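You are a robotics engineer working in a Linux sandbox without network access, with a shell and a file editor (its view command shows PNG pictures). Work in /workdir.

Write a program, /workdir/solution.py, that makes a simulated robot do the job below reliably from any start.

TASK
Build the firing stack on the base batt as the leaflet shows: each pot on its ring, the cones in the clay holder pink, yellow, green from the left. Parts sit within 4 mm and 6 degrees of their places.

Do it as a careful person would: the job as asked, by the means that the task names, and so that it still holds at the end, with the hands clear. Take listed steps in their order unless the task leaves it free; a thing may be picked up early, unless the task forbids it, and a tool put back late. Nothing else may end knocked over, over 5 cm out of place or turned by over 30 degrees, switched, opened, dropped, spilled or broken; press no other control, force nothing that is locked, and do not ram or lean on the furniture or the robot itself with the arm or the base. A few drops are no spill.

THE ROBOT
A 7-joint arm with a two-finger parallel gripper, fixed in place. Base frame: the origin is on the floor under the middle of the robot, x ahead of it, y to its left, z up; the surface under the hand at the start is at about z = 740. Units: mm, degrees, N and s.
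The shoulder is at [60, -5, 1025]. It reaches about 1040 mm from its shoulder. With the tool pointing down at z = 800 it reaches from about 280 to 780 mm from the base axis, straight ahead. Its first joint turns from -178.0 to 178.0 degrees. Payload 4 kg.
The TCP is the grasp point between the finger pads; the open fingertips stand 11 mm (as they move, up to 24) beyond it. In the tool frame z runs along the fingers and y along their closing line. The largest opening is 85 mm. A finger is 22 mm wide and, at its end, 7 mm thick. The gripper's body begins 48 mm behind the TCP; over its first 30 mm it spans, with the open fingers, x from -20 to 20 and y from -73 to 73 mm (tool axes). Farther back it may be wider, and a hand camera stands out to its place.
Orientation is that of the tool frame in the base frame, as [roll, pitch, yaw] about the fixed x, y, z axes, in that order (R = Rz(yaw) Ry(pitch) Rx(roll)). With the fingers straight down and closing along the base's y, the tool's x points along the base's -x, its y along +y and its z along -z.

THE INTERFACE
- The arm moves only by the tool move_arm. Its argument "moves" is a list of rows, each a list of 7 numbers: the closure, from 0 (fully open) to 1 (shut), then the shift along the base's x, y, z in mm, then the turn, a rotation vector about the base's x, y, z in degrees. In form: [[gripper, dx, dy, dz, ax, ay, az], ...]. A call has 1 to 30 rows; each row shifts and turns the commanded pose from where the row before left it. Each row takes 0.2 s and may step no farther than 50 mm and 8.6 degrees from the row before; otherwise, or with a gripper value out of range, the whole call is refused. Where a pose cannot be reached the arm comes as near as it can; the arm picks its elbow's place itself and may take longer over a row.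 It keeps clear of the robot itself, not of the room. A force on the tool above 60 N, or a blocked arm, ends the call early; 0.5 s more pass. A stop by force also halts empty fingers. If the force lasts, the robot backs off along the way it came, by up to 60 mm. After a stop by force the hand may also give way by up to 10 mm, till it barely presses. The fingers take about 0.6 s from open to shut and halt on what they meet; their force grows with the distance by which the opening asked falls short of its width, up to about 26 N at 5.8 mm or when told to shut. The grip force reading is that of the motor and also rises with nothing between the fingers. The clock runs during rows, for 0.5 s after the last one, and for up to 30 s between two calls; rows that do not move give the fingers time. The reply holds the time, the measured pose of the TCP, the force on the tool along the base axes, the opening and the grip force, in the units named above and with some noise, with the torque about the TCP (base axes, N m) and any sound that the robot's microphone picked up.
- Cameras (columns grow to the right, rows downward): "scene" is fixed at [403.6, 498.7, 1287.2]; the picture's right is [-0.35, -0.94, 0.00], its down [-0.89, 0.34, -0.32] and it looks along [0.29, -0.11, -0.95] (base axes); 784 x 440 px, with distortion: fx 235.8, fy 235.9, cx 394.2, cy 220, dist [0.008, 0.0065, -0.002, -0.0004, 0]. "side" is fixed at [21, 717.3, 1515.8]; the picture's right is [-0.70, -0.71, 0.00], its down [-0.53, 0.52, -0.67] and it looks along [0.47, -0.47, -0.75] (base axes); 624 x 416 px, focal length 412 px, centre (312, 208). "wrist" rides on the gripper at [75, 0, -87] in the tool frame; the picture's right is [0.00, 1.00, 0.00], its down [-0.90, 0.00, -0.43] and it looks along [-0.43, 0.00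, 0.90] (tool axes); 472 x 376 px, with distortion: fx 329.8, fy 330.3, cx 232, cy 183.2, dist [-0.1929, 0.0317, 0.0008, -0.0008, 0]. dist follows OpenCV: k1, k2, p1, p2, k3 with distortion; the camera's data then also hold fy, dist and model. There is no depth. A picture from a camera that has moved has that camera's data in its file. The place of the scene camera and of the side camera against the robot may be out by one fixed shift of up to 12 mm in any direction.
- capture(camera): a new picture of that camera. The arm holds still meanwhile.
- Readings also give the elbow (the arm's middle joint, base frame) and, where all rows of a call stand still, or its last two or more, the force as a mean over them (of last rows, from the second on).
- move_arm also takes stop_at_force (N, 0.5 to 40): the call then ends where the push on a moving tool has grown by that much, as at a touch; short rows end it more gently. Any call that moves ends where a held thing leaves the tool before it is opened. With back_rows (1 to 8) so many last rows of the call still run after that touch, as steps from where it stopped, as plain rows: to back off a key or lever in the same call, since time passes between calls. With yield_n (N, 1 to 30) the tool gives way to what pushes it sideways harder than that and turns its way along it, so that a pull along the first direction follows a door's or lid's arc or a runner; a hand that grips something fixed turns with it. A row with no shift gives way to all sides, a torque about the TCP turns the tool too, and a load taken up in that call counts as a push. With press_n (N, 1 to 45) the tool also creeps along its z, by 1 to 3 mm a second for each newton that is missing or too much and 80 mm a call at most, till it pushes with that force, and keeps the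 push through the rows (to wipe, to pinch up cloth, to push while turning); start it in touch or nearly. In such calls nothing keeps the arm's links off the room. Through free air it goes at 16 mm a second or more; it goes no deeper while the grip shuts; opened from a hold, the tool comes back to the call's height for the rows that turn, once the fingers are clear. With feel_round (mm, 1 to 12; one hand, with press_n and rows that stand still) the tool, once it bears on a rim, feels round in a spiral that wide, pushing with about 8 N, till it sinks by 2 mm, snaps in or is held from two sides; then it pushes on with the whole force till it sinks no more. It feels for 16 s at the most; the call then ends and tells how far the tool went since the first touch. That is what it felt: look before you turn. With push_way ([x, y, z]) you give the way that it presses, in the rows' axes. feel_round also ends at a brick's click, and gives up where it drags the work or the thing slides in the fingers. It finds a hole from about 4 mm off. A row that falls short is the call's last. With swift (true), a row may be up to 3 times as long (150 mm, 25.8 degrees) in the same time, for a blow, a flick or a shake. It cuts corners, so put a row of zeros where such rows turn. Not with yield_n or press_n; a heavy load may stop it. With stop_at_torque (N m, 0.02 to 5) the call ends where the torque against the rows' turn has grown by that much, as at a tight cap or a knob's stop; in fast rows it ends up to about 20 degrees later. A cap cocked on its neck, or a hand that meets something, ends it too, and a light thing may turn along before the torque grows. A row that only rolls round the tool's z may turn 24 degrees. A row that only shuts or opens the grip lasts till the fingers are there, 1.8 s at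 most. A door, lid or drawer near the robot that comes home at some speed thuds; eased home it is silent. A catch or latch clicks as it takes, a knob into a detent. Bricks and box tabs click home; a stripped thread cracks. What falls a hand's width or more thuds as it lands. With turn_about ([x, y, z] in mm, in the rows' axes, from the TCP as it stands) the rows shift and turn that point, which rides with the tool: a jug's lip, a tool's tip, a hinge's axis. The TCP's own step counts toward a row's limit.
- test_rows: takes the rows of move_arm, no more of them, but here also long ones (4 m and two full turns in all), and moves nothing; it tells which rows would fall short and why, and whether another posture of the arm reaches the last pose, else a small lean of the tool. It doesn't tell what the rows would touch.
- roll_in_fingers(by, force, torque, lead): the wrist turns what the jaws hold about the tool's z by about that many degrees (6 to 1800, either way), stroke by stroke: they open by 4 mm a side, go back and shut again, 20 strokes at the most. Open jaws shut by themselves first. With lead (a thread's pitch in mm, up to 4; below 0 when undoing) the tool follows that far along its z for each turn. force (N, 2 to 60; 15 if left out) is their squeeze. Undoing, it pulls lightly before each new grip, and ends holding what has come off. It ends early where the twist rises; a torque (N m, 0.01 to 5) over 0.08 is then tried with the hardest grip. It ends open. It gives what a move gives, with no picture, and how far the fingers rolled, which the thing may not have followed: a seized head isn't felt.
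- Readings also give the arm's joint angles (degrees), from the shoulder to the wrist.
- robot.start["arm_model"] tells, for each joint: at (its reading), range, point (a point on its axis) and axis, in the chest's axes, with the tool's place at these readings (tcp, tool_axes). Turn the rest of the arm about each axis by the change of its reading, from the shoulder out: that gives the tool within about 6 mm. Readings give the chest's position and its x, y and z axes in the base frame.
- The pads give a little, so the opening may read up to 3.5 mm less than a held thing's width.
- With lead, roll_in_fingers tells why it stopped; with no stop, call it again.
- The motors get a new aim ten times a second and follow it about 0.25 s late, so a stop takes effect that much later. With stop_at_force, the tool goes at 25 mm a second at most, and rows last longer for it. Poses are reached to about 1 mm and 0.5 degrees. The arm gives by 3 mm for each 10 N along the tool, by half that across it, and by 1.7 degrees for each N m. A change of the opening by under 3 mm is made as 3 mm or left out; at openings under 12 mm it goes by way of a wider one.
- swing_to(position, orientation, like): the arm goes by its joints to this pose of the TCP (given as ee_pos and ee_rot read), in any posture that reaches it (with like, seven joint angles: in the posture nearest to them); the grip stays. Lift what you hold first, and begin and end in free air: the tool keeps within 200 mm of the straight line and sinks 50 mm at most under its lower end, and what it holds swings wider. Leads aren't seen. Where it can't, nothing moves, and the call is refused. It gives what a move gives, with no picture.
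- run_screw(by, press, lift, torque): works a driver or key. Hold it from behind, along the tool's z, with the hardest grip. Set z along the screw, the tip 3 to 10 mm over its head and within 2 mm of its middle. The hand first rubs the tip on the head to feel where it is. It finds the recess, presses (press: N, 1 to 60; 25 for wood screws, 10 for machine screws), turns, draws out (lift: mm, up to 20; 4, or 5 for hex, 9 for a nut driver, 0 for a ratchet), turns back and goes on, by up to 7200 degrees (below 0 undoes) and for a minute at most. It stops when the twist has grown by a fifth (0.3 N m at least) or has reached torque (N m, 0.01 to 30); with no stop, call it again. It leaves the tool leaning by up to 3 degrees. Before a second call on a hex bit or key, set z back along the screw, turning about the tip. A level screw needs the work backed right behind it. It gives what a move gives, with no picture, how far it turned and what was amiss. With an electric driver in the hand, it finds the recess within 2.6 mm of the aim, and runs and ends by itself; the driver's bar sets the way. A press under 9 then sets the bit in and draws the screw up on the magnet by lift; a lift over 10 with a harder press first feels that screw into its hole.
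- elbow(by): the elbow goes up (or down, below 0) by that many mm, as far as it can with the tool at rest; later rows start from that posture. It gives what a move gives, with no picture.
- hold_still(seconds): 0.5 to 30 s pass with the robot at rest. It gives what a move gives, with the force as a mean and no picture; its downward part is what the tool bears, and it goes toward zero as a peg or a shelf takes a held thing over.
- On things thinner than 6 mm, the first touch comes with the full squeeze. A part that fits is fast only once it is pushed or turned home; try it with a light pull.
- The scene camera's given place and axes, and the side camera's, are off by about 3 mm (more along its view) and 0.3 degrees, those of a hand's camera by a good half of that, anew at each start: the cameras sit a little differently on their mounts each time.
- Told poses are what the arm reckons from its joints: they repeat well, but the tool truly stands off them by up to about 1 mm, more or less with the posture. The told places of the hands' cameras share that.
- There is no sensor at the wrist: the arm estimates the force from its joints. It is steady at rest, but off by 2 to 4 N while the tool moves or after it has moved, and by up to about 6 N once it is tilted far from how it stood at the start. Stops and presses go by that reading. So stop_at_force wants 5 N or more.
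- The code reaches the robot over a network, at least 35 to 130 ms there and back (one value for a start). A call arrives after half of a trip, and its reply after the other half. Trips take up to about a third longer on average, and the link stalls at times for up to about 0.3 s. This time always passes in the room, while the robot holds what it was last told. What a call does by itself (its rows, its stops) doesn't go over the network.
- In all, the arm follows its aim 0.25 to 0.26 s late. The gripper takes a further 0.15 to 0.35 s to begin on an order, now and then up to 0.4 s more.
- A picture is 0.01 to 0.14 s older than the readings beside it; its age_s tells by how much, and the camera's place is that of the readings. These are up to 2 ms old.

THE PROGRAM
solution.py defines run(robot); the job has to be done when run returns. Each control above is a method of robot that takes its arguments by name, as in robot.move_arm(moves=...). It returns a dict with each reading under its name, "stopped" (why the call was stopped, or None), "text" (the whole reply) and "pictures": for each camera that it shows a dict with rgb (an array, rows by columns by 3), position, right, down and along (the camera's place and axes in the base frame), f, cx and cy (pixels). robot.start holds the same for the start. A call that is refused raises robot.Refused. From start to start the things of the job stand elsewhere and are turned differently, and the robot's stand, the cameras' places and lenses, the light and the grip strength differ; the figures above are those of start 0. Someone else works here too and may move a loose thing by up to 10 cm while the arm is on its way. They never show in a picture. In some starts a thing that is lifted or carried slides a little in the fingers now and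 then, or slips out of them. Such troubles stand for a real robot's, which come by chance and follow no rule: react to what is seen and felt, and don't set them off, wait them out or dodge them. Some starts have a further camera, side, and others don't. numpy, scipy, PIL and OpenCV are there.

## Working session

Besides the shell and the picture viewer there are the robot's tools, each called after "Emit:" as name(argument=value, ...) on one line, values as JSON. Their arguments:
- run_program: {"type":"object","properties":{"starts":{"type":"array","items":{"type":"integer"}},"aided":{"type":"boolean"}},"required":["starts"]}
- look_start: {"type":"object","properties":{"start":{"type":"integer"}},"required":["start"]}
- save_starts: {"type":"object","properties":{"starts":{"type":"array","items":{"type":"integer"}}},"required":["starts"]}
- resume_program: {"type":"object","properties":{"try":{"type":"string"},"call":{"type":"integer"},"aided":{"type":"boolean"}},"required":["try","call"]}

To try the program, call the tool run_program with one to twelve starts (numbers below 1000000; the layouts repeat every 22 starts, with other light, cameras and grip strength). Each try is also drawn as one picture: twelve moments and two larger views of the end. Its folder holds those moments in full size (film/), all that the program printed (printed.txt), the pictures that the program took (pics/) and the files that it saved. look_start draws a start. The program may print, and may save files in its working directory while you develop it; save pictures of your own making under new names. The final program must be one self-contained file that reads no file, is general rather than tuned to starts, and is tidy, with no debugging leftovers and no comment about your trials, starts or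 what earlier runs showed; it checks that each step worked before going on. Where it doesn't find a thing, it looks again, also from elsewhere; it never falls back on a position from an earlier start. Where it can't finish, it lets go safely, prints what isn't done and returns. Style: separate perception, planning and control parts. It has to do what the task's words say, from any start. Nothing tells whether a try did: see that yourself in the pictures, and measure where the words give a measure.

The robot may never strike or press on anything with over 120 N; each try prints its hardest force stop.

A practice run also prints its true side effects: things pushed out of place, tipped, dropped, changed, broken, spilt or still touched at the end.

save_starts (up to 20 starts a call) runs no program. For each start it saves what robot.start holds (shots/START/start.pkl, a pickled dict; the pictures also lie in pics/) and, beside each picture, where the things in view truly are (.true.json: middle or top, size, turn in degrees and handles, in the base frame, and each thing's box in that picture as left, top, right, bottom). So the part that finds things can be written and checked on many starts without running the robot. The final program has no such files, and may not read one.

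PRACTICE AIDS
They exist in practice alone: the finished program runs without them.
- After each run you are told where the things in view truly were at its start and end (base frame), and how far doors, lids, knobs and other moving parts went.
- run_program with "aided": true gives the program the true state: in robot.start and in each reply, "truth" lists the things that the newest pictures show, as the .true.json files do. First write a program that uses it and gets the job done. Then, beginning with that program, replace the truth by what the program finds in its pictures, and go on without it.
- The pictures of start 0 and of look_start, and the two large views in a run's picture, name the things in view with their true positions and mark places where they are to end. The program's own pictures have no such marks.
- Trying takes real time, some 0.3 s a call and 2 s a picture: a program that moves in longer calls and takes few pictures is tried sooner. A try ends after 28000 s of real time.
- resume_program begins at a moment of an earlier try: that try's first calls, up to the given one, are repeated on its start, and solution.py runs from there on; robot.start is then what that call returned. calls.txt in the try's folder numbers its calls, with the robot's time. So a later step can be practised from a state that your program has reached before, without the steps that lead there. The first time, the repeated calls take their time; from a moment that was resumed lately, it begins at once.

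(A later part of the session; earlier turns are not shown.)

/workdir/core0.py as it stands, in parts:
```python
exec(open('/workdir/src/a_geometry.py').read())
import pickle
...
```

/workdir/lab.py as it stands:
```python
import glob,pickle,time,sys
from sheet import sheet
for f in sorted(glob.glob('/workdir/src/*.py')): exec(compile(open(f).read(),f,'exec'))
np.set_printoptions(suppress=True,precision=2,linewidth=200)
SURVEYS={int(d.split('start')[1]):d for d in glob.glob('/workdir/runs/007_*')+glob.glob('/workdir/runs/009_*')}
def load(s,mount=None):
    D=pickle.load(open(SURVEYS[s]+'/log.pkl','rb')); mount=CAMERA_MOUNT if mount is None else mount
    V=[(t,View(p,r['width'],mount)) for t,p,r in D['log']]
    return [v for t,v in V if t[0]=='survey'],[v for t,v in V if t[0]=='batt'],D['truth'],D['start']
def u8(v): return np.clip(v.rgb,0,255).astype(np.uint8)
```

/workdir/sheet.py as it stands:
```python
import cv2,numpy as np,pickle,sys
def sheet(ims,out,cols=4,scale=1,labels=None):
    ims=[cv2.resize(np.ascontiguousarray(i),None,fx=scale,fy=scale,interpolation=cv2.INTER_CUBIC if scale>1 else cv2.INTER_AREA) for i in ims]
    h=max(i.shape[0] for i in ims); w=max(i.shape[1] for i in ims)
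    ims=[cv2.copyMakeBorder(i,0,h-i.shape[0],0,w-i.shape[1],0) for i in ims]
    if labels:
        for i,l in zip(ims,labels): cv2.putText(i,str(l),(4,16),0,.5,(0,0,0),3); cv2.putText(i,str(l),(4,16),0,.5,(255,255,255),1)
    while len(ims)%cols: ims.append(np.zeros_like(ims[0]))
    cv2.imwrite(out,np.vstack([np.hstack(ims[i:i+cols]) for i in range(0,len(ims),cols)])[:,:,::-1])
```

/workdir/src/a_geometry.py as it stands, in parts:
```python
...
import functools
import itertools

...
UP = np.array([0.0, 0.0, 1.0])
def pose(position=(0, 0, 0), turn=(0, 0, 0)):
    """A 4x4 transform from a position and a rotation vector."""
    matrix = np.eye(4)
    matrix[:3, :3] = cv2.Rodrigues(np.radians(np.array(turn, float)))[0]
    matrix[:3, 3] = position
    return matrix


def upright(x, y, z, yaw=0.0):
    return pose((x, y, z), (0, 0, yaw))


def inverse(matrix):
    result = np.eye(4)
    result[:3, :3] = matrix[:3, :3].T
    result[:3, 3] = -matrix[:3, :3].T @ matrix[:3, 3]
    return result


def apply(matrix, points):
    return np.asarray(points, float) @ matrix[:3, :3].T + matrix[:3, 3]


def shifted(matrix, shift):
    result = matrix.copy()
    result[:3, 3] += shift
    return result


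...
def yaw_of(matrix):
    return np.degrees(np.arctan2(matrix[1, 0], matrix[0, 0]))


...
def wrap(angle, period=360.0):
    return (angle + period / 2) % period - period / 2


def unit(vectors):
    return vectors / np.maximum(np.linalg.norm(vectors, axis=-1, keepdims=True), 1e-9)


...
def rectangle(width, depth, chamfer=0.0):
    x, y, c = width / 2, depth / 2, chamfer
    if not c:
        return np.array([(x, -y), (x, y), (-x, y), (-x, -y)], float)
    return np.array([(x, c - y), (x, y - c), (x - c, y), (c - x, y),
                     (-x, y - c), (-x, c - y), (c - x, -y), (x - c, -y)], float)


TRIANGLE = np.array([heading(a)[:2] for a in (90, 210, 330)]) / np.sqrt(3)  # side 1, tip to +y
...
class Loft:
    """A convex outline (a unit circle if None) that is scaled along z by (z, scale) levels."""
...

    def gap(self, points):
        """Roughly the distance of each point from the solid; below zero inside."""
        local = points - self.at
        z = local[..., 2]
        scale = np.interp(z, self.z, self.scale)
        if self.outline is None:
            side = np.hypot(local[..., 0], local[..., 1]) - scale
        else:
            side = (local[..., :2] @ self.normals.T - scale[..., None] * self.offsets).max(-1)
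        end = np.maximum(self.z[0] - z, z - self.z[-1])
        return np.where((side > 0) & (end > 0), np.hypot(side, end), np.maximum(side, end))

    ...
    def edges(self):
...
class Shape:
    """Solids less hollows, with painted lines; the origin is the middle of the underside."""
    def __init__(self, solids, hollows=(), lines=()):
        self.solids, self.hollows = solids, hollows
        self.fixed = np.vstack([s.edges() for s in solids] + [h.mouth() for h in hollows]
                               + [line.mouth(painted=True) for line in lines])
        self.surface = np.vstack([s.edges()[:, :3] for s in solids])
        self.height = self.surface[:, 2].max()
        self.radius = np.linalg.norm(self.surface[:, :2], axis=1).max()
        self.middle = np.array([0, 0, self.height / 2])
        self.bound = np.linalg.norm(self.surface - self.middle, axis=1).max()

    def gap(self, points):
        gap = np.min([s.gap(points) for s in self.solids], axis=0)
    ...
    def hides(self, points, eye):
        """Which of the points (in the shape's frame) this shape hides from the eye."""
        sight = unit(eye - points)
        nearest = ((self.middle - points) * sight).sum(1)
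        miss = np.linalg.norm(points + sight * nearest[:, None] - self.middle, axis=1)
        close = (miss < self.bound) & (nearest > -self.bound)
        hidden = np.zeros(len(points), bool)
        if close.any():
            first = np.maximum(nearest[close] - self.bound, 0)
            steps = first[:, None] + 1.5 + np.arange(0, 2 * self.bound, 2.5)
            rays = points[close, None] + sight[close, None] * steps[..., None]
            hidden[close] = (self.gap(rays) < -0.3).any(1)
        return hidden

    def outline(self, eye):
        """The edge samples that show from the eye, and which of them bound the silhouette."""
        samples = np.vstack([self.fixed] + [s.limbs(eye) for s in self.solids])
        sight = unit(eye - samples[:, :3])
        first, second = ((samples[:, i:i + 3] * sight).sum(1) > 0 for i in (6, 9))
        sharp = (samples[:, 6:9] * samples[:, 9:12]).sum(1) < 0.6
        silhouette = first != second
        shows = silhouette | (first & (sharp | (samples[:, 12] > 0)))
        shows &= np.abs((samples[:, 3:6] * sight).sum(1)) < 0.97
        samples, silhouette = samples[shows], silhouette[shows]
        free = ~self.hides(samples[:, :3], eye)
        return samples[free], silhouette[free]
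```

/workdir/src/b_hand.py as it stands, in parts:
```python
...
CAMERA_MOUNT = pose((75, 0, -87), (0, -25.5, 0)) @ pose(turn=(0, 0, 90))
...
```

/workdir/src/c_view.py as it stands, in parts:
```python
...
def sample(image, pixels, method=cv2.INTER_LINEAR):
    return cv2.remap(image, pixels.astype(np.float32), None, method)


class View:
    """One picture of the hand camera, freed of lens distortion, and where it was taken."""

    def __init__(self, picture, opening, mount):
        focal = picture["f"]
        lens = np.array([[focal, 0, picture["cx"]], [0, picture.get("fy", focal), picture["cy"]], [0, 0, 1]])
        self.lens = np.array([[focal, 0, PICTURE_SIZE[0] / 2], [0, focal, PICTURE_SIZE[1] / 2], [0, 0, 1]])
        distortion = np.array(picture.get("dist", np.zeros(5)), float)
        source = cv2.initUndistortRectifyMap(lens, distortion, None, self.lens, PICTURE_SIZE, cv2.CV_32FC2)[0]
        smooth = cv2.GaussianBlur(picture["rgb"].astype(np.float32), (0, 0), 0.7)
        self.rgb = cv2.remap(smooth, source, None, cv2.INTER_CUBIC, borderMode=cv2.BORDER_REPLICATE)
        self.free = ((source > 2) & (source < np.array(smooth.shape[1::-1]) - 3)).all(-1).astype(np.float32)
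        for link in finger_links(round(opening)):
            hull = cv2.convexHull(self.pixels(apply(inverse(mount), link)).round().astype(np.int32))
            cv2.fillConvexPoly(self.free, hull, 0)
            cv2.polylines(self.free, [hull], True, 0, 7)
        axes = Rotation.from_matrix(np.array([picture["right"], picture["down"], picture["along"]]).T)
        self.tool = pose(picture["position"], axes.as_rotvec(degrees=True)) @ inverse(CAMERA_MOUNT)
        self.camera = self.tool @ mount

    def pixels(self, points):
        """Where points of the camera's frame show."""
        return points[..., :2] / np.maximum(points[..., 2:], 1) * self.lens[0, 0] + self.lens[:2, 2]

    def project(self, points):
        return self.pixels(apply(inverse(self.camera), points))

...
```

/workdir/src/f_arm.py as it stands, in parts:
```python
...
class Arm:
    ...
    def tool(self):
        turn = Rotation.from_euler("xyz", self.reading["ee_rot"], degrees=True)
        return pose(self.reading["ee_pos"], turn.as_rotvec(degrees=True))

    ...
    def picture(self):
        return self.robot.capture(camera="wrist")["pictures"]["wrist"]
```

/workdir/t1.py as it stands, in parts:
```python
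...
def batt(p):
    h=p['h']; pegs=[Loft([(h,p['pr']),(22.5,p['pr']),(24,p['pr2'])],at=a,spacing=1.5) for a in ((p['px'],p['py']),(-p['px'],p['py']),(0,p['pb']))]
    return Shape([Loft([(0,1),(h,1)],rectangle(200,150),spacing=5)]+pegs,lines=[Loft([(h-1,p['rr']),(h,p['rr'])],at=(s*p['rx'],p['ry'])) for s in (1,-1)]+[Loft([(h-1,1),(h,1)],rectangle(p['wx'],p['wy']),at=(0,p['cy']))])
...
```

View /workdir/v/a.png

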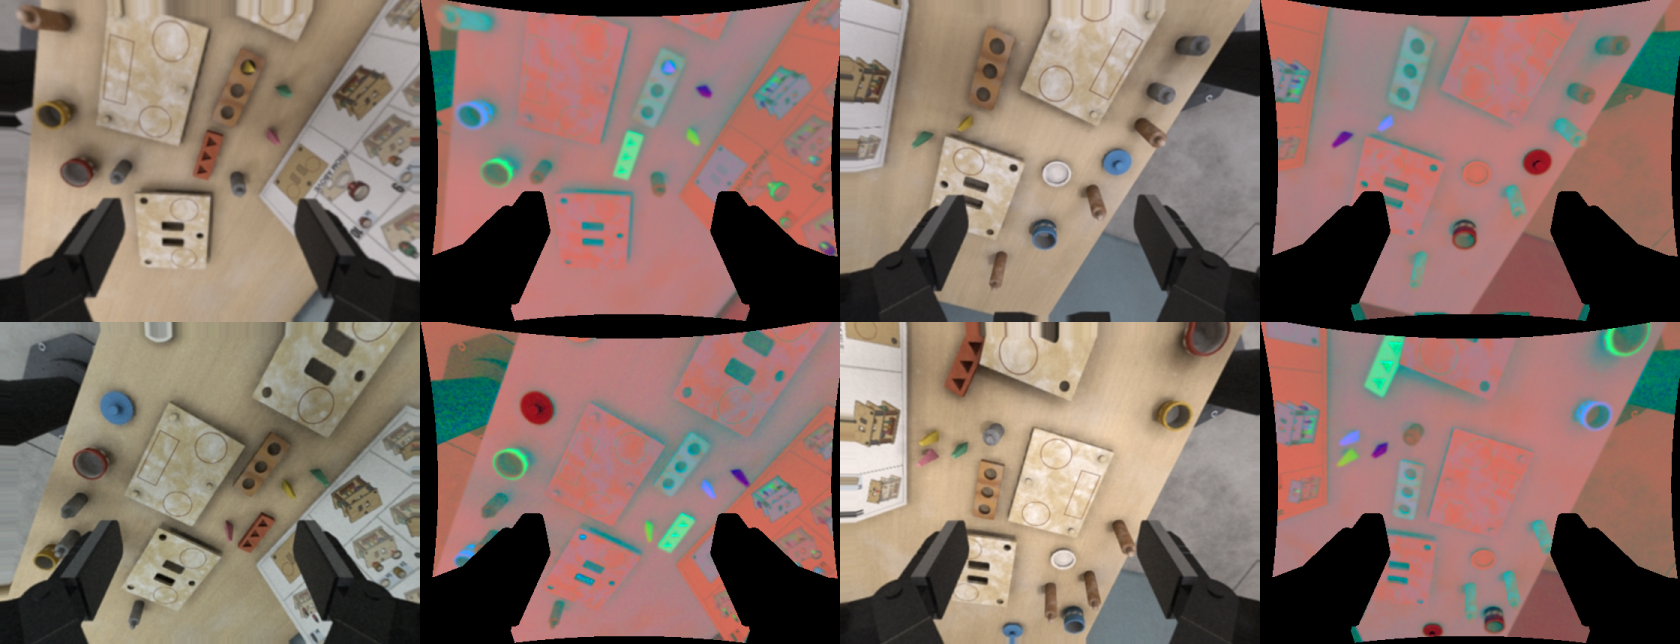

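```bash
cd /workdir && python3 - <<'EOF'
s=open('src/a_geometry.py').read()
a=s.index("        self.surface = np.vstack"); b=s.index("    def gap(self, points):\n        gap = np.min")
s=s[:a]+'''        self.surface = np.vstack([s.edges()[:, :3] for s in solids])
        self.box = np.array([self.surface.min(0), self.surface.max(0)])
        self.height = self.box[1, 2]
        self.radius = np.linalg.norm(self.surface[:, :2], axis=1).max()
        self.middle = self.height / 2 * UP

'''+s[b:]
a=s.index("        nearest = ((self.middle"); b=s.index("    def outline(self, eye)")
s=s[:a]+'''        bounds = (self.box[:, None] - points) / np.where(np.abs(sight) < 1e-9, 1e-9, sight)
        enter, leave = np.maximum(bounds.min(0).max(1), 1.0), bounds.max(0).min(1)
        hidden = enter < leave
        if hidden.any():
            steps = np.linspace(enter[hidden], leave[hidden], int((leave - enter).max() / 2.5) + 3).T
            rays = points[hidden, None] + sight[hidden, None] * steps[..., None]
            hidden[hidden] = (self.gap(rays) < -0.3).any(1)
        return hidden

'''+s[b:]
s=s.replace('''        """The edge samples that show from the eye, and which of them bound the silhouette."""''','''        """The edge samples that show from the eye."""''')
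s=s.replace('''        silhouette = first != second
        shows = silhouette | (first''','''        shows = (first != second) | (first''').replace('''        samples, silhouette = samples[shows], silhouette[shows]
        free = ~self.hides(samples[:, :3], eye)
        return samples[free], silhouette[free]''','''        samples = samples[shows]
        return samples[~self.hides(samples[:, :3], eye)]''')
open('src/a_geometry.py','w').write(s)
EOF
cat > src/b_parts.py <<'EOF'
# ======================================================================================
# Models: the parts and the leaflet's steps
# ======================================================================================

TABLE_HEIGHT = 740.0
PEGS = [(-83, -57), (83, -57), (0, 58)]
RINGS = [(-66, 24), (66, 24)]
HOLDER_PLACE = (0, -49.4)
SOCKETS = [(-30, -3.1), (0, -3.1), (30, -3.1)]


@dataclass(eq=False)
class Kind:
    """What a sort of part looks like and where it is gripped."""
    name: str
    shape: Shape
    tint: tuple               # log red over green and green over blue, against the table
    brightness: tuple         # range of log brightness, against the table
    period: float = 0.0       # the turn after which it looks the same; 0 for round things
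    raised: float = 0.0       # how high it lies over the table at the start
    grip_width: float = 0.0
    grip_heights: tuple = ()  # where the fingertips may be, best first
    grip_yaws: tuple = tuple(range(0, 360, 15))


@dataclass(eq=False)
class Part:
    kind: Kind
    pose: np.ndarray
    support: float = 0.0      # the share of its edges that the pictures confirm

    @property
    def middle(self):
        return apply(self.pose, self.kind.shape.middle)

    def gap(self, points):
        return self.kind.shape.gap(apply(inverse(self.pose), points))


def pot(levels, bore, floor=5):
    return Shape([Loft(levels)], [Loft([(floor, bore), (levels[-1][0], bore)])])


def prop(length):
    peg = Loft([(length, 6.5), (length + 14, 6.5), (length + 16, 4.7)], spacing=1.5)
    return Shape([Loft([(0, 13.5), (length, 13.5)], spacing=2), peg])


def slab(width, depth, height, at=(0, 0), chamfer=0.0, floor=0.0):
    return Loft([(floor, 1), (height, 1)], rectangle(width, depth, chamfer), at, spacing=3)


def rings(height):
    return [Loft([(0, 28), (height, 28)], at=at) for at in RINGS]


BATT_SHAPE = Shape([slab(200, 150, 16)] + [Loft([(16, 6), (22.5, 6), (24, 4.5)], at=at) for at in PEGS],
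                   lines=rings(16) + [slab(101, 37, 16, HOLDER_PLACE)])
SHELF_SHAPE = Shape([slab(200, 150, 8)], [Loft([(-1, 8.2), (8, 8.2)], at=at, spacing=1.5) for at in PEGS]
                    + [slab(24, 48, 8, (x, 0), chamfer=2, floor=-1) for x in (-22, 22)], rings(8))
HOLDER_SHAPE = Shape([slab(96, 32, 14)], [Loft([(4, 22.1), (14, 22.1)], TRIANGLE, at, 1.5) for at in SOCKETS])
RACK_SHAPE = Shape([slab(124, 44, 12)], [Loft([(-1, 12), (12, 12)], at=(x, 0)) for x in (-40, 0, 40)])
CONE_SHAPE = Shape([Loft([(0, 18.6), (9.6, 19.5), (58, 7.85)], TRIANGLE, spacing=1.5)])
LID_SHAPE = Shape([Loft([(0, 18.5), (2, 20), (7, 20)]), Loft([(7, 27), (10, 27)]),
                   Loft([(10, 7), (24, 9), (27, 7)], spacing=1.5)])

DARK, MIDDLING, LIGHT = (-1.1, -0.2), (-1.0, 0.05), (-0.15, 0.6)
BATT = Kind("batt", BATT_SHAPE, (-0.05, -0.08), LIGHT, 360)
SHELF = Kind("shelf", SHELF_SHAPE, (-0.05, -0.08), LIGHT, 360, 18, 20, (-3,), (90, 270))
RACK = Kind("cone rack", RACK_SHAPE, (0.13, 0.15), MIDDLING, 180)
HOLDER = Kind("cone holder", HOLDER_SHAPE, (0.43, 0.1), MIDDLING, 360, 0, 32, (3,), (0, 180))
JAR = Kind("jar", pot([(0, 22), (4.5, 26), (42, 26)], 22), (-0.4, -0.4), MIDDLING, 0, 0, 52, (12, 22, 30))
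LID = Kind("lid", LID_SHAPE, (-0.54, -0.48), MIDDLING, 0, 0, 18, (13,))
VASE = Kind("vase", pot([(0, 18), (12.3, 25), (42, 25), (54.5, 14), (66, 15)], 10.9), (-0.42, 0.02), MIDDLING,
            0, 0, 50, (22, 30))
BOWL = Kind("bowl", pot([(0, 16), (5, 17), (15, 26), (36, 28)], 24, 8), (0.4, -0.02), MIDDLING, 0, 0, 56, (15, 22))
CUP = Kind("cup", pot([(0, 19), (4, 22), (41, 23)], 19.5), (0.06, 0.42), MIDDLING, 0, 0, 46, (12, 20, 28))
DISH = Kind("dish", pot([(0, 26), (2.5, 28), (11, 28)], 23, 3), (-0.08, -0.15), LIGHT, 0, 0, 56, (3,))
TALL_PROP = Kind("tall prop", prop(78), (0.13, 0.05), DARK, 0, 0, 27, (50, 60))
SHORT_PROP = Kind("short prop", prop(50), (-0.09, -0.17), DARK, 0, 0, 27, (24, 34))
CONES = [Kind(name + " cone", CONE_SHAPE, tint, MIDDLING, 120, 0, 17, (22, 30), tuple(range(30, 360, 60)))
         for name, tint in (("pink", (0.37, -0.25)), ("yellow", (0.06, 0.7)), ("green", (-0.53, 0.07)))]

INVENTORY = [SHELF, SHELF, BATT, HOLDER, RACK, LID, JAR, VASE, BOWL, CUP, DISH,
             *[TALL_PROP] * 3, *[SHORT_PROP] * 3, *CONES]
EOF
sed -i 's/^import itertools/import itertools\nfrom dataclasses import dataclass/' src/a_geometry.py
cat >> src/c_view.py <<'EOF'

    @functools.cached_property
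    def slopes(self):
        """Products of the colour gradients, from which the contrast across any line follows."""
        smooth = cv2.GaussianBlur(self.rgb, (0, 0), 1.0)
        across, down = (cv2.Sobel(smooth, -1, *order, scale=0.25) for order in ((1, 0), (0, 1)))
        return np.dstack([(a * b).sum(-1) for a, b in ((across, across), (across, 2 * down), (down, down))])

    def likeness(self, kind):
        """How much each pixel has the colour of this kind of part, from 0 to 1."""
        brightness, first, second = cv2.split(self.tones)
        strength = np.hypot(*kind.tint)
        along = (first * kind.tint[0] + second * kind.tint[1]) / strength ** 2
        across = (first * kind.tint[1] - second * kind.tint[0]) / strength / (0.045 + 0.15 * strength)
        low, high = kind.brightness
        return (np.interp(along, (0.25, 0.7, 1.6, 2.4), (0, 1, 1, 0)) * np.exp(-across ** 2 / 2)
                * np.interp(brightness, (low - 0.4, low, high, high + 0.15), (0, 1, 1, 0))).astype(np.float32)
EOF
cat > src/c_xfit.py <<'EOF'
# ======================================================================================
# Perception: fitting a model's edges to pictures
# ======================================================================================

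class Trace:
    """The edges of a part that one view shows, with their places and normals in the picture."""

    def __init__(self, view, part, others=()):
        self.view, self.part = view, part
        eye = view.camera[:3, 3]
        samples = part.kind.shape.outline(apply(inverse(part.pose), eye))
        points = apply(part.pose, samples[:, :3])
        self.in_sight = len(samples)
        visible = view.shows(view.project(points)) if len(points) else np.zeros(0, bool)
        for other in others:
            if other is not part and visible.any():
                frame = inverse(other.pose)
                visible[visible] = ~other.kind.shape.hides(apply(frame, points[visible]), apply(frame, eye))
        samples, points = samples[visible], points[visible]
        self.points, self.painted = samples[:, :3], samples[:, 12] > 0
        self.pixels = view.project(points)
        self.along = unit(view.project(points + 0.1 * samples[:, 3:6] @ part.pose[:3, :3].T) - self.pixels)
        self.normals = self.along[:, ::-1] * (1, -1)

    def __len__(self):
        return len(self.points)

    def contrasts(self, poses):
        """For each pose of the part, how much contrast lies across its edges in all."""
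        pick = slice(None, None, len(self) // 200 + 1)
        frames = inverse(self.view.camera) @ poses
        pixels = self.view.pixels(self.points[pick] @ frames[:, :3, :3].transpose(0, 2, 1) + frames[:, None, :3, 3])
        u, v = self.normals[pick].T
        contrast = np.sqrt(np.abs((sample(self.view.slopes, pixels) * np.column_stack([u * u, u * v, v * v])).sum(-1)))
        return (contrast / (contrast + 20)).mean(1) * len(self)

    def match(self, reach):
        """Pairs each sample with the best edge of the picture within `reach` pixels across it."""
        offsets = np.arange(-reach - 2, reach + 2.01, 0.5)
        lines = self.pixels[:, None] + self.normals[:, None] * offsets[:, None]
        profile = sum(sample(self.view.rgb, lines + self.along[:, None] * k, cv2.INTER_CUBIC) for k in (-1, 0, 1)) / 3
        grey = profile.mean(-1)
        step = np.linalg.norm(profile[:, 5:-3] - profile[:, 3:-5], axis=-1)
        line = np.maximum((grey[:, :-8] + grey[:, 8:]) / 2 - grey[:, 4:-4], 0)
        response = np.where(self.painted[:, None], line, step)
        before, here, after = response[:, :-2], response[:, 1:-1], response[:, 2:]
        peaks = here * ((here >= before) & (here > after))
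        best = np.arange(len(self)), np.argmax(peaks * np.exp(-0.5 * (offsets[5:-5] / reach) ** 2), axis=1)
        bend = np.minimum(before[best] - 2 * here[best] + after[best], -1e-6)
        self.weights = np.clip((peaks[best] - 3) / 12, 0, 1)
        offset = offsets[5:-5][best[1]] + np.clip(0.25 * (before[best] - after[best]) / bend, -0.25, 0.25)
        self.targets = self.pixels + self.normals * offset[:, None]
        return self

    def misfit(self, in_camera):
        return ((self.view.pixels(apply(in_camera, self.points)) - self.targets) * self.normals).sum(1)


def solve(misfit, weights, guess, spreads, reach):
    """One robust Gauss-Newton step for unknowns that are expected near zero, within their spreads."""
    errors = misfit(guess)
    slopes = np.column_stack([(misfit(guess + nudge) - errors) / 0.01 for nudge in np.eye(len(guess)) * 0.01])
    step, stiffness = np.zeros(len(guess)), (EDGE_NOISE / np.maximum(spreads, 1e-4)) ** 2
    for tolerance in reach * np.array([1.0, 0.6, 0.4, 0.3, 0.3]):
        trust = weights / (1 + ((errors + slopes @ step) / tolerance) ** 2) ** 2
        normal = slopes.T @ (slopes * trust[:, None]) + np.diag(stiffness)
        step = -np.linalg.solve(normal, slopes.T @ (trust * errors) + stiffness * guess)
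    return guess + step, errors + slopes @ step


EDGE_NOISE = 1.0


def moved(part_pose, middle, change):
    """The pose after a shift and a turn about the part's middle, both along the base's axes."""
    return pose(middle + change[:3], change[3:]) @ pose(-middle) @ part_pose


def traces_of(part, views, others):
    return [trace for trace in (Trace(view, part, others) for view in views) if len(trace) > 10]


def refine(part, views, others, spreads, reaches=(3, 2, 1.5)):
    """Fits the pose to the views, and notes how well they support it."""
    origin, middle, change = part.pose, part.middle, np.zeros(6)
    for reach in reaches:
        traces = [trace.match(reach) for trace in traces_of(part, views, others)]
        if not traces:
            part.support = 0.0
            return part
        frames = [inverse(trace.view.camera) for trace in traces]
        weights = np.concatenate([trace.weights for trace in traces])

        def misfit(x):
            placed = moved(origin, middle, x)
            return np.concatenate([trace.misfit(frame @ placed) for trace, frame in zip(traces, frames)])

        change, errors = solve(misfit, weights, change, np.array(spreads, float), reach)
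        part.pose = moved(origin, middle, change)
        part.support = float(np.mean(weights * np.exp(-(errors / 1.0) ** 2)))
    return part


def slide_search(part, views, others, reach, turns=(0,), axes=np.eye(3)[:2]):
    """Moves the part to the shift (along two axes) and turn at which its edges meet most contrast."""
    distance = min(np.linalg.norm(view.camera[:3, 3] - part.middle) for view in views)
    ticks = np.linspace(-reach, reach, 2 * int(np.ceil(reach / (distance / 250))) + 1)
    shifts = np.stack(np.meshgrid(ticks, ticks), -1).reshape(-1, 2) @ axes
    best = (0.0, part.pose)
    for turn in turns:
        trial = Part(part.kind, moved(part.pose, part.middle, np.array([0, 0, 0, *np.cross(*axes) * turn])))
        traces = traces_of(trial, views, [other for other in others if other is not part])
        if traces:
            poses = np.repeat(trial.pose[None], len(shifts), 0)
            poses[:, :3, 3] += shifts
            scores = sum(trace.contrasts(poses) for trace in traces) / (sum(map(len, traces)) + 10)
            best = max(best, (scores.max(), poses[scores.argmax()]), key=lambda entry: entry[0])
    part.pose = best[1]
    return part
EOF
cat > src/c_yfind.py <<'EOF'
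# ======================================================================================
# Perception: finding parts
# ======================================================================================

STANDING = (10, 10, 0.3, 0.1, 0.1, 10)  # spreads of shift and turn for a part on a level top


def section(shape, attitude, height, ticks):
    """Which cells of a level grid lie inside the shape at this height."""
    cells = np.stack(np.meshgrid(ticks, ticks, [height]), -1)[:, :, 0]
    return shape.gap(apply(inverse(attitude), cells)) < 0


class ColourMap:
    """Pictures laid over a level grid, to find where a colour fills a part's volume."""

    def __init__(self, views, middle, reach, cell):
        self.views, self.cell = views, cell
        self.corner, self.size = np.array(middle[:2]) - reach, int(2 * reach / cell)

    def layer(self, images, height):
        """The mean of the images at this height over each cell, and where any view sees it."""
        total, count = np.zeros((2, self.size, self.size), np.float32)
        grid = np.array([[self.cell, 0, self.corner[0]], [0, self.cell, self.corner[1]], [0, 0, height], [0, 0, 1]])
        for view, image in zip(self.views, images):
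            mapping = view.lens @ inverse(view.camera)[:3] @ grid
            for source, target in ((image * view.free, total), (view.free, count)):
                target += cv2.warpPerspective(source, mapping, target.shape, flags=cv2.INTER_LINEAR | cv2.WARP_INVERSE_MAP)
        return total / (count + 0.01)

    def candidates(self, kind, attitude, floor, period, count):
        """The likeliest places for a part that rests in this attitude on a top at this height."""
        shape = kind.shape
        surface = apply(attitude, shape.surface)
        half = int((np.linalg.norm(surface[:, :2], axis=1).max() + 12) / self.cell)
        ticks = np.arange(-half, half + 1) * self.cell
        heights = np.arange(surface[:, 2].max() - 0.5, surface[:, 2].min(), -2.0)
        areas = np.array([section(shape, attitude, height, ticks).sum() for height in heights])
        heights = heights[np.argmax(areas > 0.3 * areas.max())::9][:3]
        images = [view.likeness(kind) for view in self.views]
        layers = [self.layer(images, floor + height) for height in heights]
        yaws = np.arange(0, period, np.clip(500 / half / self.cell, 4, 30)) if period else np.zeros(1)
        best, best_yaw = np.zeros((2, self.size, self.size), np.float32)
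        for yaw in yaws:
            sections = [section(shape, upright(0, 0, 0, yaw) @ attitude, height, ticks) for height in heights]
            distance = cv2.distanceTransform((~sections[0]).astype(np.uint8), cv2.DIST_L2, 3) * self.cell
            surround = (distance > 4) & (distance < 12)
            score = np.mean([cv2.filter2D(layer, -1, inside / np.float32(max(inside.sum(), 1)))
                             for layer, inside in zip(layers, sections)], axis=0)
            score -= cv2.filter2D(layers[0], -1, surround / np.float32(surround.sum()))
            best_yaw[score > best] = yaw
            best = np.maximum(best, score)
        for _ in range(count):
            row, column = np.unravel_index(best.argmax(), best.shape)
            if best[row, column] > 0.08:
                x, y = self.corner + np.array([column, row]) * self.cell
                yield float(best[row, column]), upright(x, y, floor, best_yaw[row, column]) @ attitude
            cv2.circle(best, (int(column), int(row)), int(max(0.7 * shape.radius, 16) / self.cell), 0, -1)


def best_views(views, part, count=4):
    """The views that show most of a part from nearest by."""
    points = apply(part.pose, part.kind.shape.surface[::7])
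    worth = [view.shows(view.project(points)).mean() ** 2 / np.linalg.norm(view.camera[:3, 3] - part.middle)
             for view in views]
    return [views[i] for i in np.argsort(worth)[::-1][:count] if worth[i] > 0.25 * max(worth)]


def overlap(part, other):
    """Whether a part would lie in, or under, another."""
    points = apply(part.pose, part.kind.shape.surface[::3])
    points = np.vstack([points, points + other.kind.raised * UP])
    return np.mean(other.gap(points) < -2) > 0.02


def find(kind, views, colours, known, floor, count=1):
    """The parts of this kind that the views show best, apart from the known ones."""
    found = []
    period = {120: 0, 360: 180}.get(kind.period, kind.period)
    turns = {0: [0], 120: range(0, 120, 15), 180: [-3, 0, 3], 360: [-3, 0, 3, 177, 180, 183]}[kind.period]
    for colour, guess in colours.candidates(kind, np.eye(4), floor + kind.raised, period, count + 4):
        part = Part(kind, guess)
        chosen = best_views(views, part)
        if chosen and not any(overlap(part, other) for other in known):
            slide_search(part, chosen, known, 4 + kind.shape.radius / 15, turns)
            refine(part, chosen, known, STANDING)
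            part.colour = colour
            found.append((part.support * np.sqrt(colour), part))
    return [part for _, part in sorted(found, key=lambda entry: -entry[0])]
EOF
cat > t5.py <<'EOF'
from lab import *
NAME={'shelf':'slotted shelf','batt':'base batt','cone holder':'cone holder','lid':'salt jar lid','jar':'salt jar','vase':'bud vase','tall prop':'tall kiln prop','short prop':'short kiln prop'}
def err(part,T):
    n=NAME.get(part.kind.name,'firing cone' if part.kind in CONES else None); c=[t for t in T if t['name']==n]
    if not c: return None
    p=apply(part.pose,(0,2.75 if part.kind in CONES else 0,0)); t=min(c,key=lambda t:np.hypot(*(p[:2]-t['centre'][:2])))
    return np.hypot(*(p[:2]-t['centre'][:2])),wrap(yaw_of(part.pose)-t['yaw'],part.kind.period) if part.kind.period else 0
if __name__=='__main__':
  for s in map(int,sys.argv[1:]):
    V,B,T,st=load(s); t0=time.time(); known=[]
    mid=np.mean([v.camera[:3,3] for v in V],0); C=ColourMap(V,mid,700,2.5)
    for kind in dict.fromkeys(INVENTORY):
        n=INVENTORY.count(kind); F=find(kind,V,C,known,739.5,n); known+=F[:n]
        print(s,f'{kind.name:11s} {time.time()-t0:3.0f}s',' | '.join(f'{p.colour:.2f} {p.support:.2f} '+('' if err(p,T) is None else 'e%.1f/%.0f'%err(p,T)) for p in F[:n+2]))
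EOF
python3 t5.py 3 14
```

```text
3 shelf         3s 0.55 0.71 e2.0/-0 | 0.51 0.70 e3.1/-0 | 0.51 0.30 e264.5/5 | 0.25 0.11 e131.0/138
3 batt          5s 0.63 0.71 e1.4/-0 | 0.30 0.15 e104.9/-179 | 0.26 0.06 e237.0/-159
3 cone holder   6s 0.82 0.78 e1.8/-1 | 0.44 0.53 e31.7/-1 | 0.40 0.53 e28.4/-1
3 cone rack     6s 0.67 0.66  | 0.33 0.46  | 0.33 0.43 
3 lid           7s 0.95 0.55 e1.0/0 | 0.33 0.29 e122.6/0 | 0.32 0.15 e14.8/0
3 jar           7s 0.48 0.62 e1.7/0 | 0.36 0.23 e122.5/0 | 0.29 0.25 e412.5/0
3 vase          7s 0.38 0.59 e1.6/0 | 0.14 0.52 e804.5/0 | 0.13 0.50 e787.8/0
3 bowl          7s 0.37 0.61 
3 cup           7s 0.43 0.39  | 0.13 0.16  | 0.13 0.16 
3 dish          8s 0.60 0.72  | 0.30 0.36  | 0.30 0.21 
3 tall prop     8s 0.52 0.64 e2.6/0 | 0.60 0.58 e2.6/0 | 0.45 0.60 e0.8/0 | 0.39 0.58 e2.6/0 | 0.31 0.25 e14.8/0
3 short prop    8s 0.69 0.66 e1.8/0 | 0.67 0.67 e1.5/0 | 0.65 0.65 e2.4/0 | 0.40 0.25 e505.3/0 | 0.40 0.16 e80.5/0
3 pink cone     9s 0.65 0.69 e2.2/-1 | 0.15 0.55 e322.0/-35 | 0.15 0.55 e320.7/-38
3 yellow cone   9s 0.64 0.42 e6.6/-13 | 0.18 0.24 e347.0/-26 | 0.21 0.17 e331.0/47
3 green cone    9s 0.65 0.75 e5.2/-1
14 shelf         2s 0.52 0.58 e2.0/-0 | 0.44 0.59 e1.1/-0 | 0.45 0.23 e246.8/1 | 0.22 0.27 e373.2/-20
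14 batt          5s 0.54 0.53 e3.2/0 | 0.38 0.36 e245.3/-1 | 0.30 0.13 e92.2/-178
14 cone holder   5s 0.71 0.56 e3.3/-0 | 0.34 0.37 e28.5/-0 | 0.33 0.36 e31.7/-0
14 cone rack     6s 0.65 0.49  | 0.32 0.27  | 0.31 0.25 
14 lid           6s 0.92 0.41 e2.2/0 | 0.48 0.28 e481.8/0 | 0.33 0.19 e10.7/0
14 jar           7s 0.43 0.52 e0.9/0 | 0.31 0.20 e759.3/0 | 0.27 0.18 e469.7/0
14 vase          7s 0.34 0.47 e2.2/0 | 0.15 0.17 e430.3/0 | 0.13 0.17 e12.3/0
14 bowl          7s 0.35 0.59 
14 cup           7s 0.40 0.39  | 0.18 0.24  | 0.19 0.22 
14 dish          8s 0.57 0.65  | 0.28 0.39  | 0.37 0.30 
14 tall prop     8s 0.49 0.64 e2.2/0 | 0.44 0.52 e1.1/0 | 0.45 0.48 e2.5/0 | 0.35 0.28 e13.8/0 | 0.39 0.23 e11.6/0
14 short prop    8s 0.60 0.54 e2.9/0 | 0.67 0.51 e3.0/0 | 0.59 0.53 e2.5/0 | 0.54 0.30 e437.2/0 | 0.45 0.27 e443.2/0
14 pink cone     9s 0.65 0.46 e3.4/16 | 0.22 0.33 e4.3/3 | 0.11 0.27 e244.5/55
14 yellow cone   9s 0.71 0.57 e2.3/-2 | 0.29 0.36 e9.4/-57 | 0.20 0.24 e409.8/23
14 green cone    9s 0.68 0.53 e1.1/17
```

```bash
cd /workdir && cat >> src/c_xfit.py <<'EOF'


def calibrate(batt, views, mount):
    """Fits the batt and the camera's true place on the hand to views from several sides."""
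    origin, middle = batt.pose, batt.middle
    spreads = np.array([10, 10, 3, 0.1, 0.1, 10] + [2, 2, 2, 0.3, 0.3, 0.3] + [0.35, 0.35, 0.2] * len(views))
    change = np.zeros(len(spreads))
    for reach in (5, 3, 2, 1.5):
        traces = traces_of(batt, views, ())
        weights = np.concatenate([trace.match(reach).weights for trace in traces])

        def camera(x, index):
            return shifted(views[index].tool, x[12 + 3 * index:15 + 3 * index]) @ mount @ pose(x[6:9], x[9:12])

        def misfit(x):
            placed = moved(origin, middle, x[:6])
            return np.concatenate([trace.misfit(inverse(camera(x, views.index(trace.view))) @ placed)
                                   for trace in traces])

        change, errors = solve(misfit, weights, change, spreads, reach)
        batt.pose = moved(origin, middle, change[:6])
        batt.support = float(np.mean(weights * np.exp(-errors ** 2)))
        for index, view in enumerate(views):
            view.camera = camera(change, index)
    calibrate.change = change
    return mount @ pose(change[6:9], change[9:12])
EOF
cat > t6.py <<'EOF'
from lab import *
for mode in (0,1):
 for s in sorted(SURVEYS):
    V,B,T,st=load(s); t=[t for t in T if t['name']=='base batt'][0]
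    if mode:
        for v,(tag,p,r) in zip(V+B,pickle.load(open(SURVEYS[s]+'/log.pkl','rb'))['log']):
            v.tool=pose(r['ee_pos'],Rotation.from_euler('xyz',r['ee_rot'],degrees=True).as_rotvec(degrees=True)); v.camera=v.tool@CAMERA_MOUNT
    b=Part(BATT,upright(*t['centre'][:2],740,t['yaw'])); W=best_views(V,b); refine(b,W,(),STANDING)
    m=calibrate(b,B+W,CAMERA_MOUNT); x=calibrate.change; D=m@inverse(CAMERA_MOUNT)
    print(mode,s,round(b.support,2),b.pose[:3,3]-(*t['centre'][:2],740),'mount',x[6:12],'tcp',D[:3,3],'views',x[12:].reshape(-1,3).std(0))
EOF
python3 t6.py
```

```text
0 0 0.84 [ 1.65  0.29 -2.35] mount [ 1.   -0.44 -2.   -0.11  0.12 -0.13] tcp [ 1.09  1.3  -1.76] views [0.16 0.23 0.07]
0 1 0.81 [ 1.11  1.13 -1.48] mount [-1.85 -0.35 -3.54 -0.08  0.21  0.1 ] tcp [ 1.72 -1.5  -3.14] views [0.23 0.18 0.1 ]
0 2 0.84 [-0.25 -0.45 -1.73] mount [-0.43 -0.13  0.01 -0.02  0.07  0.02] tcp [ 0.08 -0.31  0.04] views [0.13 0.18 0.12]
0 3 0.8 [ 0.11 -1.17 -2.11] mount [ 0.17  0.28 -1.22  0.08 -0.   -0.1 ] tcp [ 0.39  0.22 -1.12] views [0.24 0.11 0.06]
0 5 0.84 [ 0.58 -1.53 -1.83] mount [-2.12  0.22  0.94 -0.05 -0.03 -0.03] tcp [-0.68 -2.16  0.68] views [0.19 0.25 0.07]
0 8 0.83 [ 1.11  0.36 -2.88] mount [-0.77  1.46 -3.38  0.17  0.13  0.07] tcp [ 0.4  -0.56 -3.45] views [0.15 0.21 0.05]
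0 10 0.84 [ 0.17 -0.04 -1.82] mount [-0.51  0.16 -0.98  0.04  0.2   0.04] tcp [ 0.34 -0.14 -0.9 ] views [0.25 0.1  0.05]
0 11 0.8 [ 0.21  1.22 -0.12] mount [-0.88  0.57 -0.34 -0.13 -0.19  0.02] tcp [-0.56 -1.25 -0.73] views [0.11 0.23 0.06]
0 14 0.83 [ 0.76  1.21 -3.46] mount [ 0.71 -0.34  0.62  0.01  0.18 -0.23] tcp [0.05 1.18 0.71] views [0.25 0.22 0.08]
0 16 0.86 [ 0.19  0.32 -2.97] mount [-1.53 -0.3  -1.76 -0.02  0.19  0.  ] tcp [ 1.   -1.16 -1.48] views [0.12 0.23 0.07]
0 19 0.85 [-0.58 -0.11 -1.47] mount [-0.85 -0.03 -0.22 -0.16  0.21 -0.2 ] tcp [-0.12 -0.34 -0.4 ] views [0.15 0.16 0.08]
1 0 0.84 [ 0.91  0.31 -2.44] mount [ 1.24 -0.7  -1.78 -0.12  0.11 -0.18] tcp [ 1.22  1.55 -1.46] views [0.22 0.31 0.08]
1 1 0.81 [-0.27  0.72 -1.5 ] mount [-1.5  -0.41 -3.49 -0.07  0.19  0.06] tcp [ 1.76 -1.16 -3.07] views [0.16 0.16 0.06]
1 2 0.84 [-0.08  0.32 -1.64] mount [-0.03 -0.2  -0.16 -0.   -0.04  0.2 ] tcp [ 0.25 -0.22 -0.06] views [0.19 0.14 0.07]
1 3 0.79 [ 0.23  0.1  -1.26] mount [ 0.04  0.86 -1.85  0.15  0.   -0.08] tcp [ 0.26  0.08 -1.84] views [0.31 0.12 0.05]
1 5 0.84 [ 0.61 -0.34 -0.5 ] mount [-2.01  0.63 -0.22 -0.05 -0.07  0.01] tcp [-0.55 -2.15 -0.54] views [0.21 0.15 0.06]
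1 8 0.83 [-0.07  0.28 -2.85] mount [-0.61  1.28 -3.24  0.17  0.09  0.18] tcp [ 0.5  -0.53 -3.25] views [0.2  0.23 0.07]
1 10 0.84 [-0.22  0.26 -1.11] mount [-0.43  0.03 -1.49  0.03  0.14  0.06] tcp [ 0.66 -0.18 -1.32] views [0.26 0.19 0.05]
1 11 0.8 [-0.25  0.16  0.31] mount [-0.97  0.55 -0.64 -0.13 -0.17  0.02] tcp [-0.42 -1.3  -0.99] views [0.19 0.35 0.07]
1 14 0.83 [ 1.25  0.65 -2.94] mount [ 1.01 -0.38  0.34 -0.01  0.15 -0.34] tcp [0.19 1.48 0.46] views [0.31 0.24 0.07]
1 16 0.86 [-0.09 -0.06 -2.72] mount [-1.67 -0.36 -1.94 -0.02  0.21 -0.06] tcp [ 1.13 -1.24 -1.63] views [0.16 0.27 0.08]
1 19 0.85 [-0.04  0.55 -2.01] mount [-0.5  -0.2   0.38 -0.12  0.13 -0.08] tcp [-0.17 -0.2   0.26] views [0.14 0.14 0.11]
```

```bash
cd /workdir && python3 - <<'EOF'
s=open('src/c_view.py').read()
a=s.index("        axes = Rotation.from_matrix"); b=s.index("    def pixels(self")
s=s[:a]+"        self.tool, self.camera = tool, tool @ mount\n\n"+s[b:]
s=s.replace("def __init__(self, picture, opening, mount)","def __init__(self, picture, tool, opening, mount)")
open('src/c_view.py','w').write(s)
s=open('lab.py').read()
s=s.replace("View(p,r['width'],mount)","View(p,eepose(r),r['width'],mount)").replace("def load(","def eepose(r): return pose(r['ee_pos'],Rotation.from_euler('xyz',r['ee_rot'],degrees=True).as_rotvec(degrees=True))\ndef load(")
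open('lab.py','w').write(s)
EOF
cat > t6.py <<'EOF'
from lab import *
R=[]
for s in sorted(SURVEYS):
    V,B,T,st=load(s); t=[t for t in T if t['name']=='base batt'][0]
    batt=Part(BATT,upright(*t['centre'][:2],740,t['yaw'])); W=best_views(V,batt); refine(batt,W,(),STANDING); views=B+W
    m=calibrate(batt,views,CAMERA_MOUNT)
    origin,middle=shifted(batt.pose,(0,0,740-batt.pose[2,3])),batt.middle
    traces=traces_of(batt,views,()); w=np.concatenate([t.match(1.5).weights for t in traces])
    spreads=np.array([10,10,.5,.1,.1,10]+[2,2,2,.3,.3,.3]+[1,1,3,3,1,1,1,1,1,1,1]+[.35,.35,.2]*len(views))
    def misfit(x):
        out=[]
        for tr in traces:
            i=views.index(tr.view); cam=shifted(tr.view.tool,x[23+3*i:26+3*i])@CAMERA_MOUNT@pose(x[6:9],x[9:12]); P=tr.points.copy()
            ring=tr.painted&(P[:,1]>-20); rect=tr.painted&~ring; c=np.c_[np.sign(P[:,0])*66,P[:,0]*0+24,P[:,2]]
            P[ring]+=(P-c)[ring]/28*x[16]+np.c_[np.sign(P[:,0])*x[17],P[:,0]*0+x[18],P[:,0]*0][ring]
            P[rect]+=((P-(0,-49.4,16))*(x[19]/101,x[20]/37,0)+(0,x[21],0))[rect]; P[tr.painted,2]+=x[22]
            q=apply(inverse(cam)@moved(origin,middle,x[:6]),P); n=q[:,:2]/q[:,2:]; n=n*(1+x[12]/100+x[13]/100*(n**2).sum(1)[:,None])
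            out.append(((n*tr.view.lens[0,0]+tr.view.lens[:2,2]+x[14:16]-tr.targets)*tr.normals).sum(1))
        return np.concatenate(out)
    x=np.zeros(len(spreads))
    for r in(3,1.5,1.5): x,e=solve(misfit,w,x,spreads,r)
    print(s,'z',x[2].round(2),'mount',x[6:12],'f,k,c',x[12:16],'ring r,x,y',x[16:19],'rect',x[19:23],np.median(abs(e)).round(3))
EOF
python3 t6.py
```

```text
0 z -0.44 mount [ 0.99  0.03 -2.53  0.05  0.02 -0.17] f,k,c [-0.37 -0.23 -0.75 -1.26] ring r,x,y [0.02 0.25 0.02] rect [-0.06 -0.08 -0.02  1.21] 0.104
1 z -0.29 mount [-1.59 -0.08 -3.15 -0.02  0.09  0.05] f,k,c [-0.55 -0.24 -0.76 -0.68] ring r,x,y [0.02 0.21 0.23] rect [-0.12 -0.12  0.2   1.34] 0.098
2 z -0.32 mount [-0.2   0.08  0.07  0.03 -0.11  0.19] f,k,c [-0.53 -0.4  -0.55 -0.62] ring r,x,y [0.06 0.31 0.21] rect [ 0.04 -0.07  0.11  1.15] 0.096
3 z -0.12 mount [-0.2   0.96 -2.52  0.15 -0.12 -0.08] f,k,c [-0.14 -0.29 -1.02 -0.48] ring r,x,y [-0.02  0.15  0.27] rect [-0.19 -0.12  0.28  1.41] 0.116
5 z -0.04 mount [-1.9   0.84  0.44  0.07 -0.12  0.  ] f,k,c [-0.4  -0.15 -0.18 -0.83] ring r,x,y [0.01 0.22 0.25] rect [-0.08 -0.13  0.23  1.26] 0.092
8 z -0.32 mount [-0.43  2.16 -4.2   0.24 -0.05  0.16] f,k,c [-0.54 -0.12 -0.75 -0.7 ] ring r,x,y [-0.    0.2   0.25] rect [-0.1  -0.1   0.21  1.44] 0.098
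10 z -0.09 mount [-0.41  0.35 -1.45  0.09  0.07  0.05] f,k,c [-0.39 -0.12 -0.46 -0.58] ring r,x,y [0.02 0.24 0.26] rect [-0.06 -0.09  0.19  1.25] 0.099
11 z 0.1 mount [-1.32  0.7   0.32  0.03 -0.29  0.04] f,k,c [-0.32 -0.06 -1.08 -0.98] ring r,x,y [-0.    0.19  0.14] rect [-0.13 -0.13  0.14  1.3 ] 0.119
14 z -0.36 mount [ 0.93  0.72 -0.59  0.08  0.06 -0.33] f,k,c [-0.59 -0.09 -0.67 -0.54] ring r,x,y [0.02 0.24 0.29] rect [-0.03 -0.09  0.23  1.19] 0.105
16 z -0.28 mount [-1.66  0.57 -2.61  0.13  0.12 -0.06] f,k,c [-0.62 -0.05 -0.54 -1.09] ring r,x,y [0.   0.24 0.19] rect [-0.06 -0.1   0.15  1.27] 0.105
19 z -0.16 mount [-0.53  0.29  0.28  0.07  0.05 -0.09] f,k,c [-0.6  -0.05 -0.55 -1.57] ring r,x,y [0.04 0.3  0.21] rect [ 0.03 -0.07  0.1   1.17] 0.098
```

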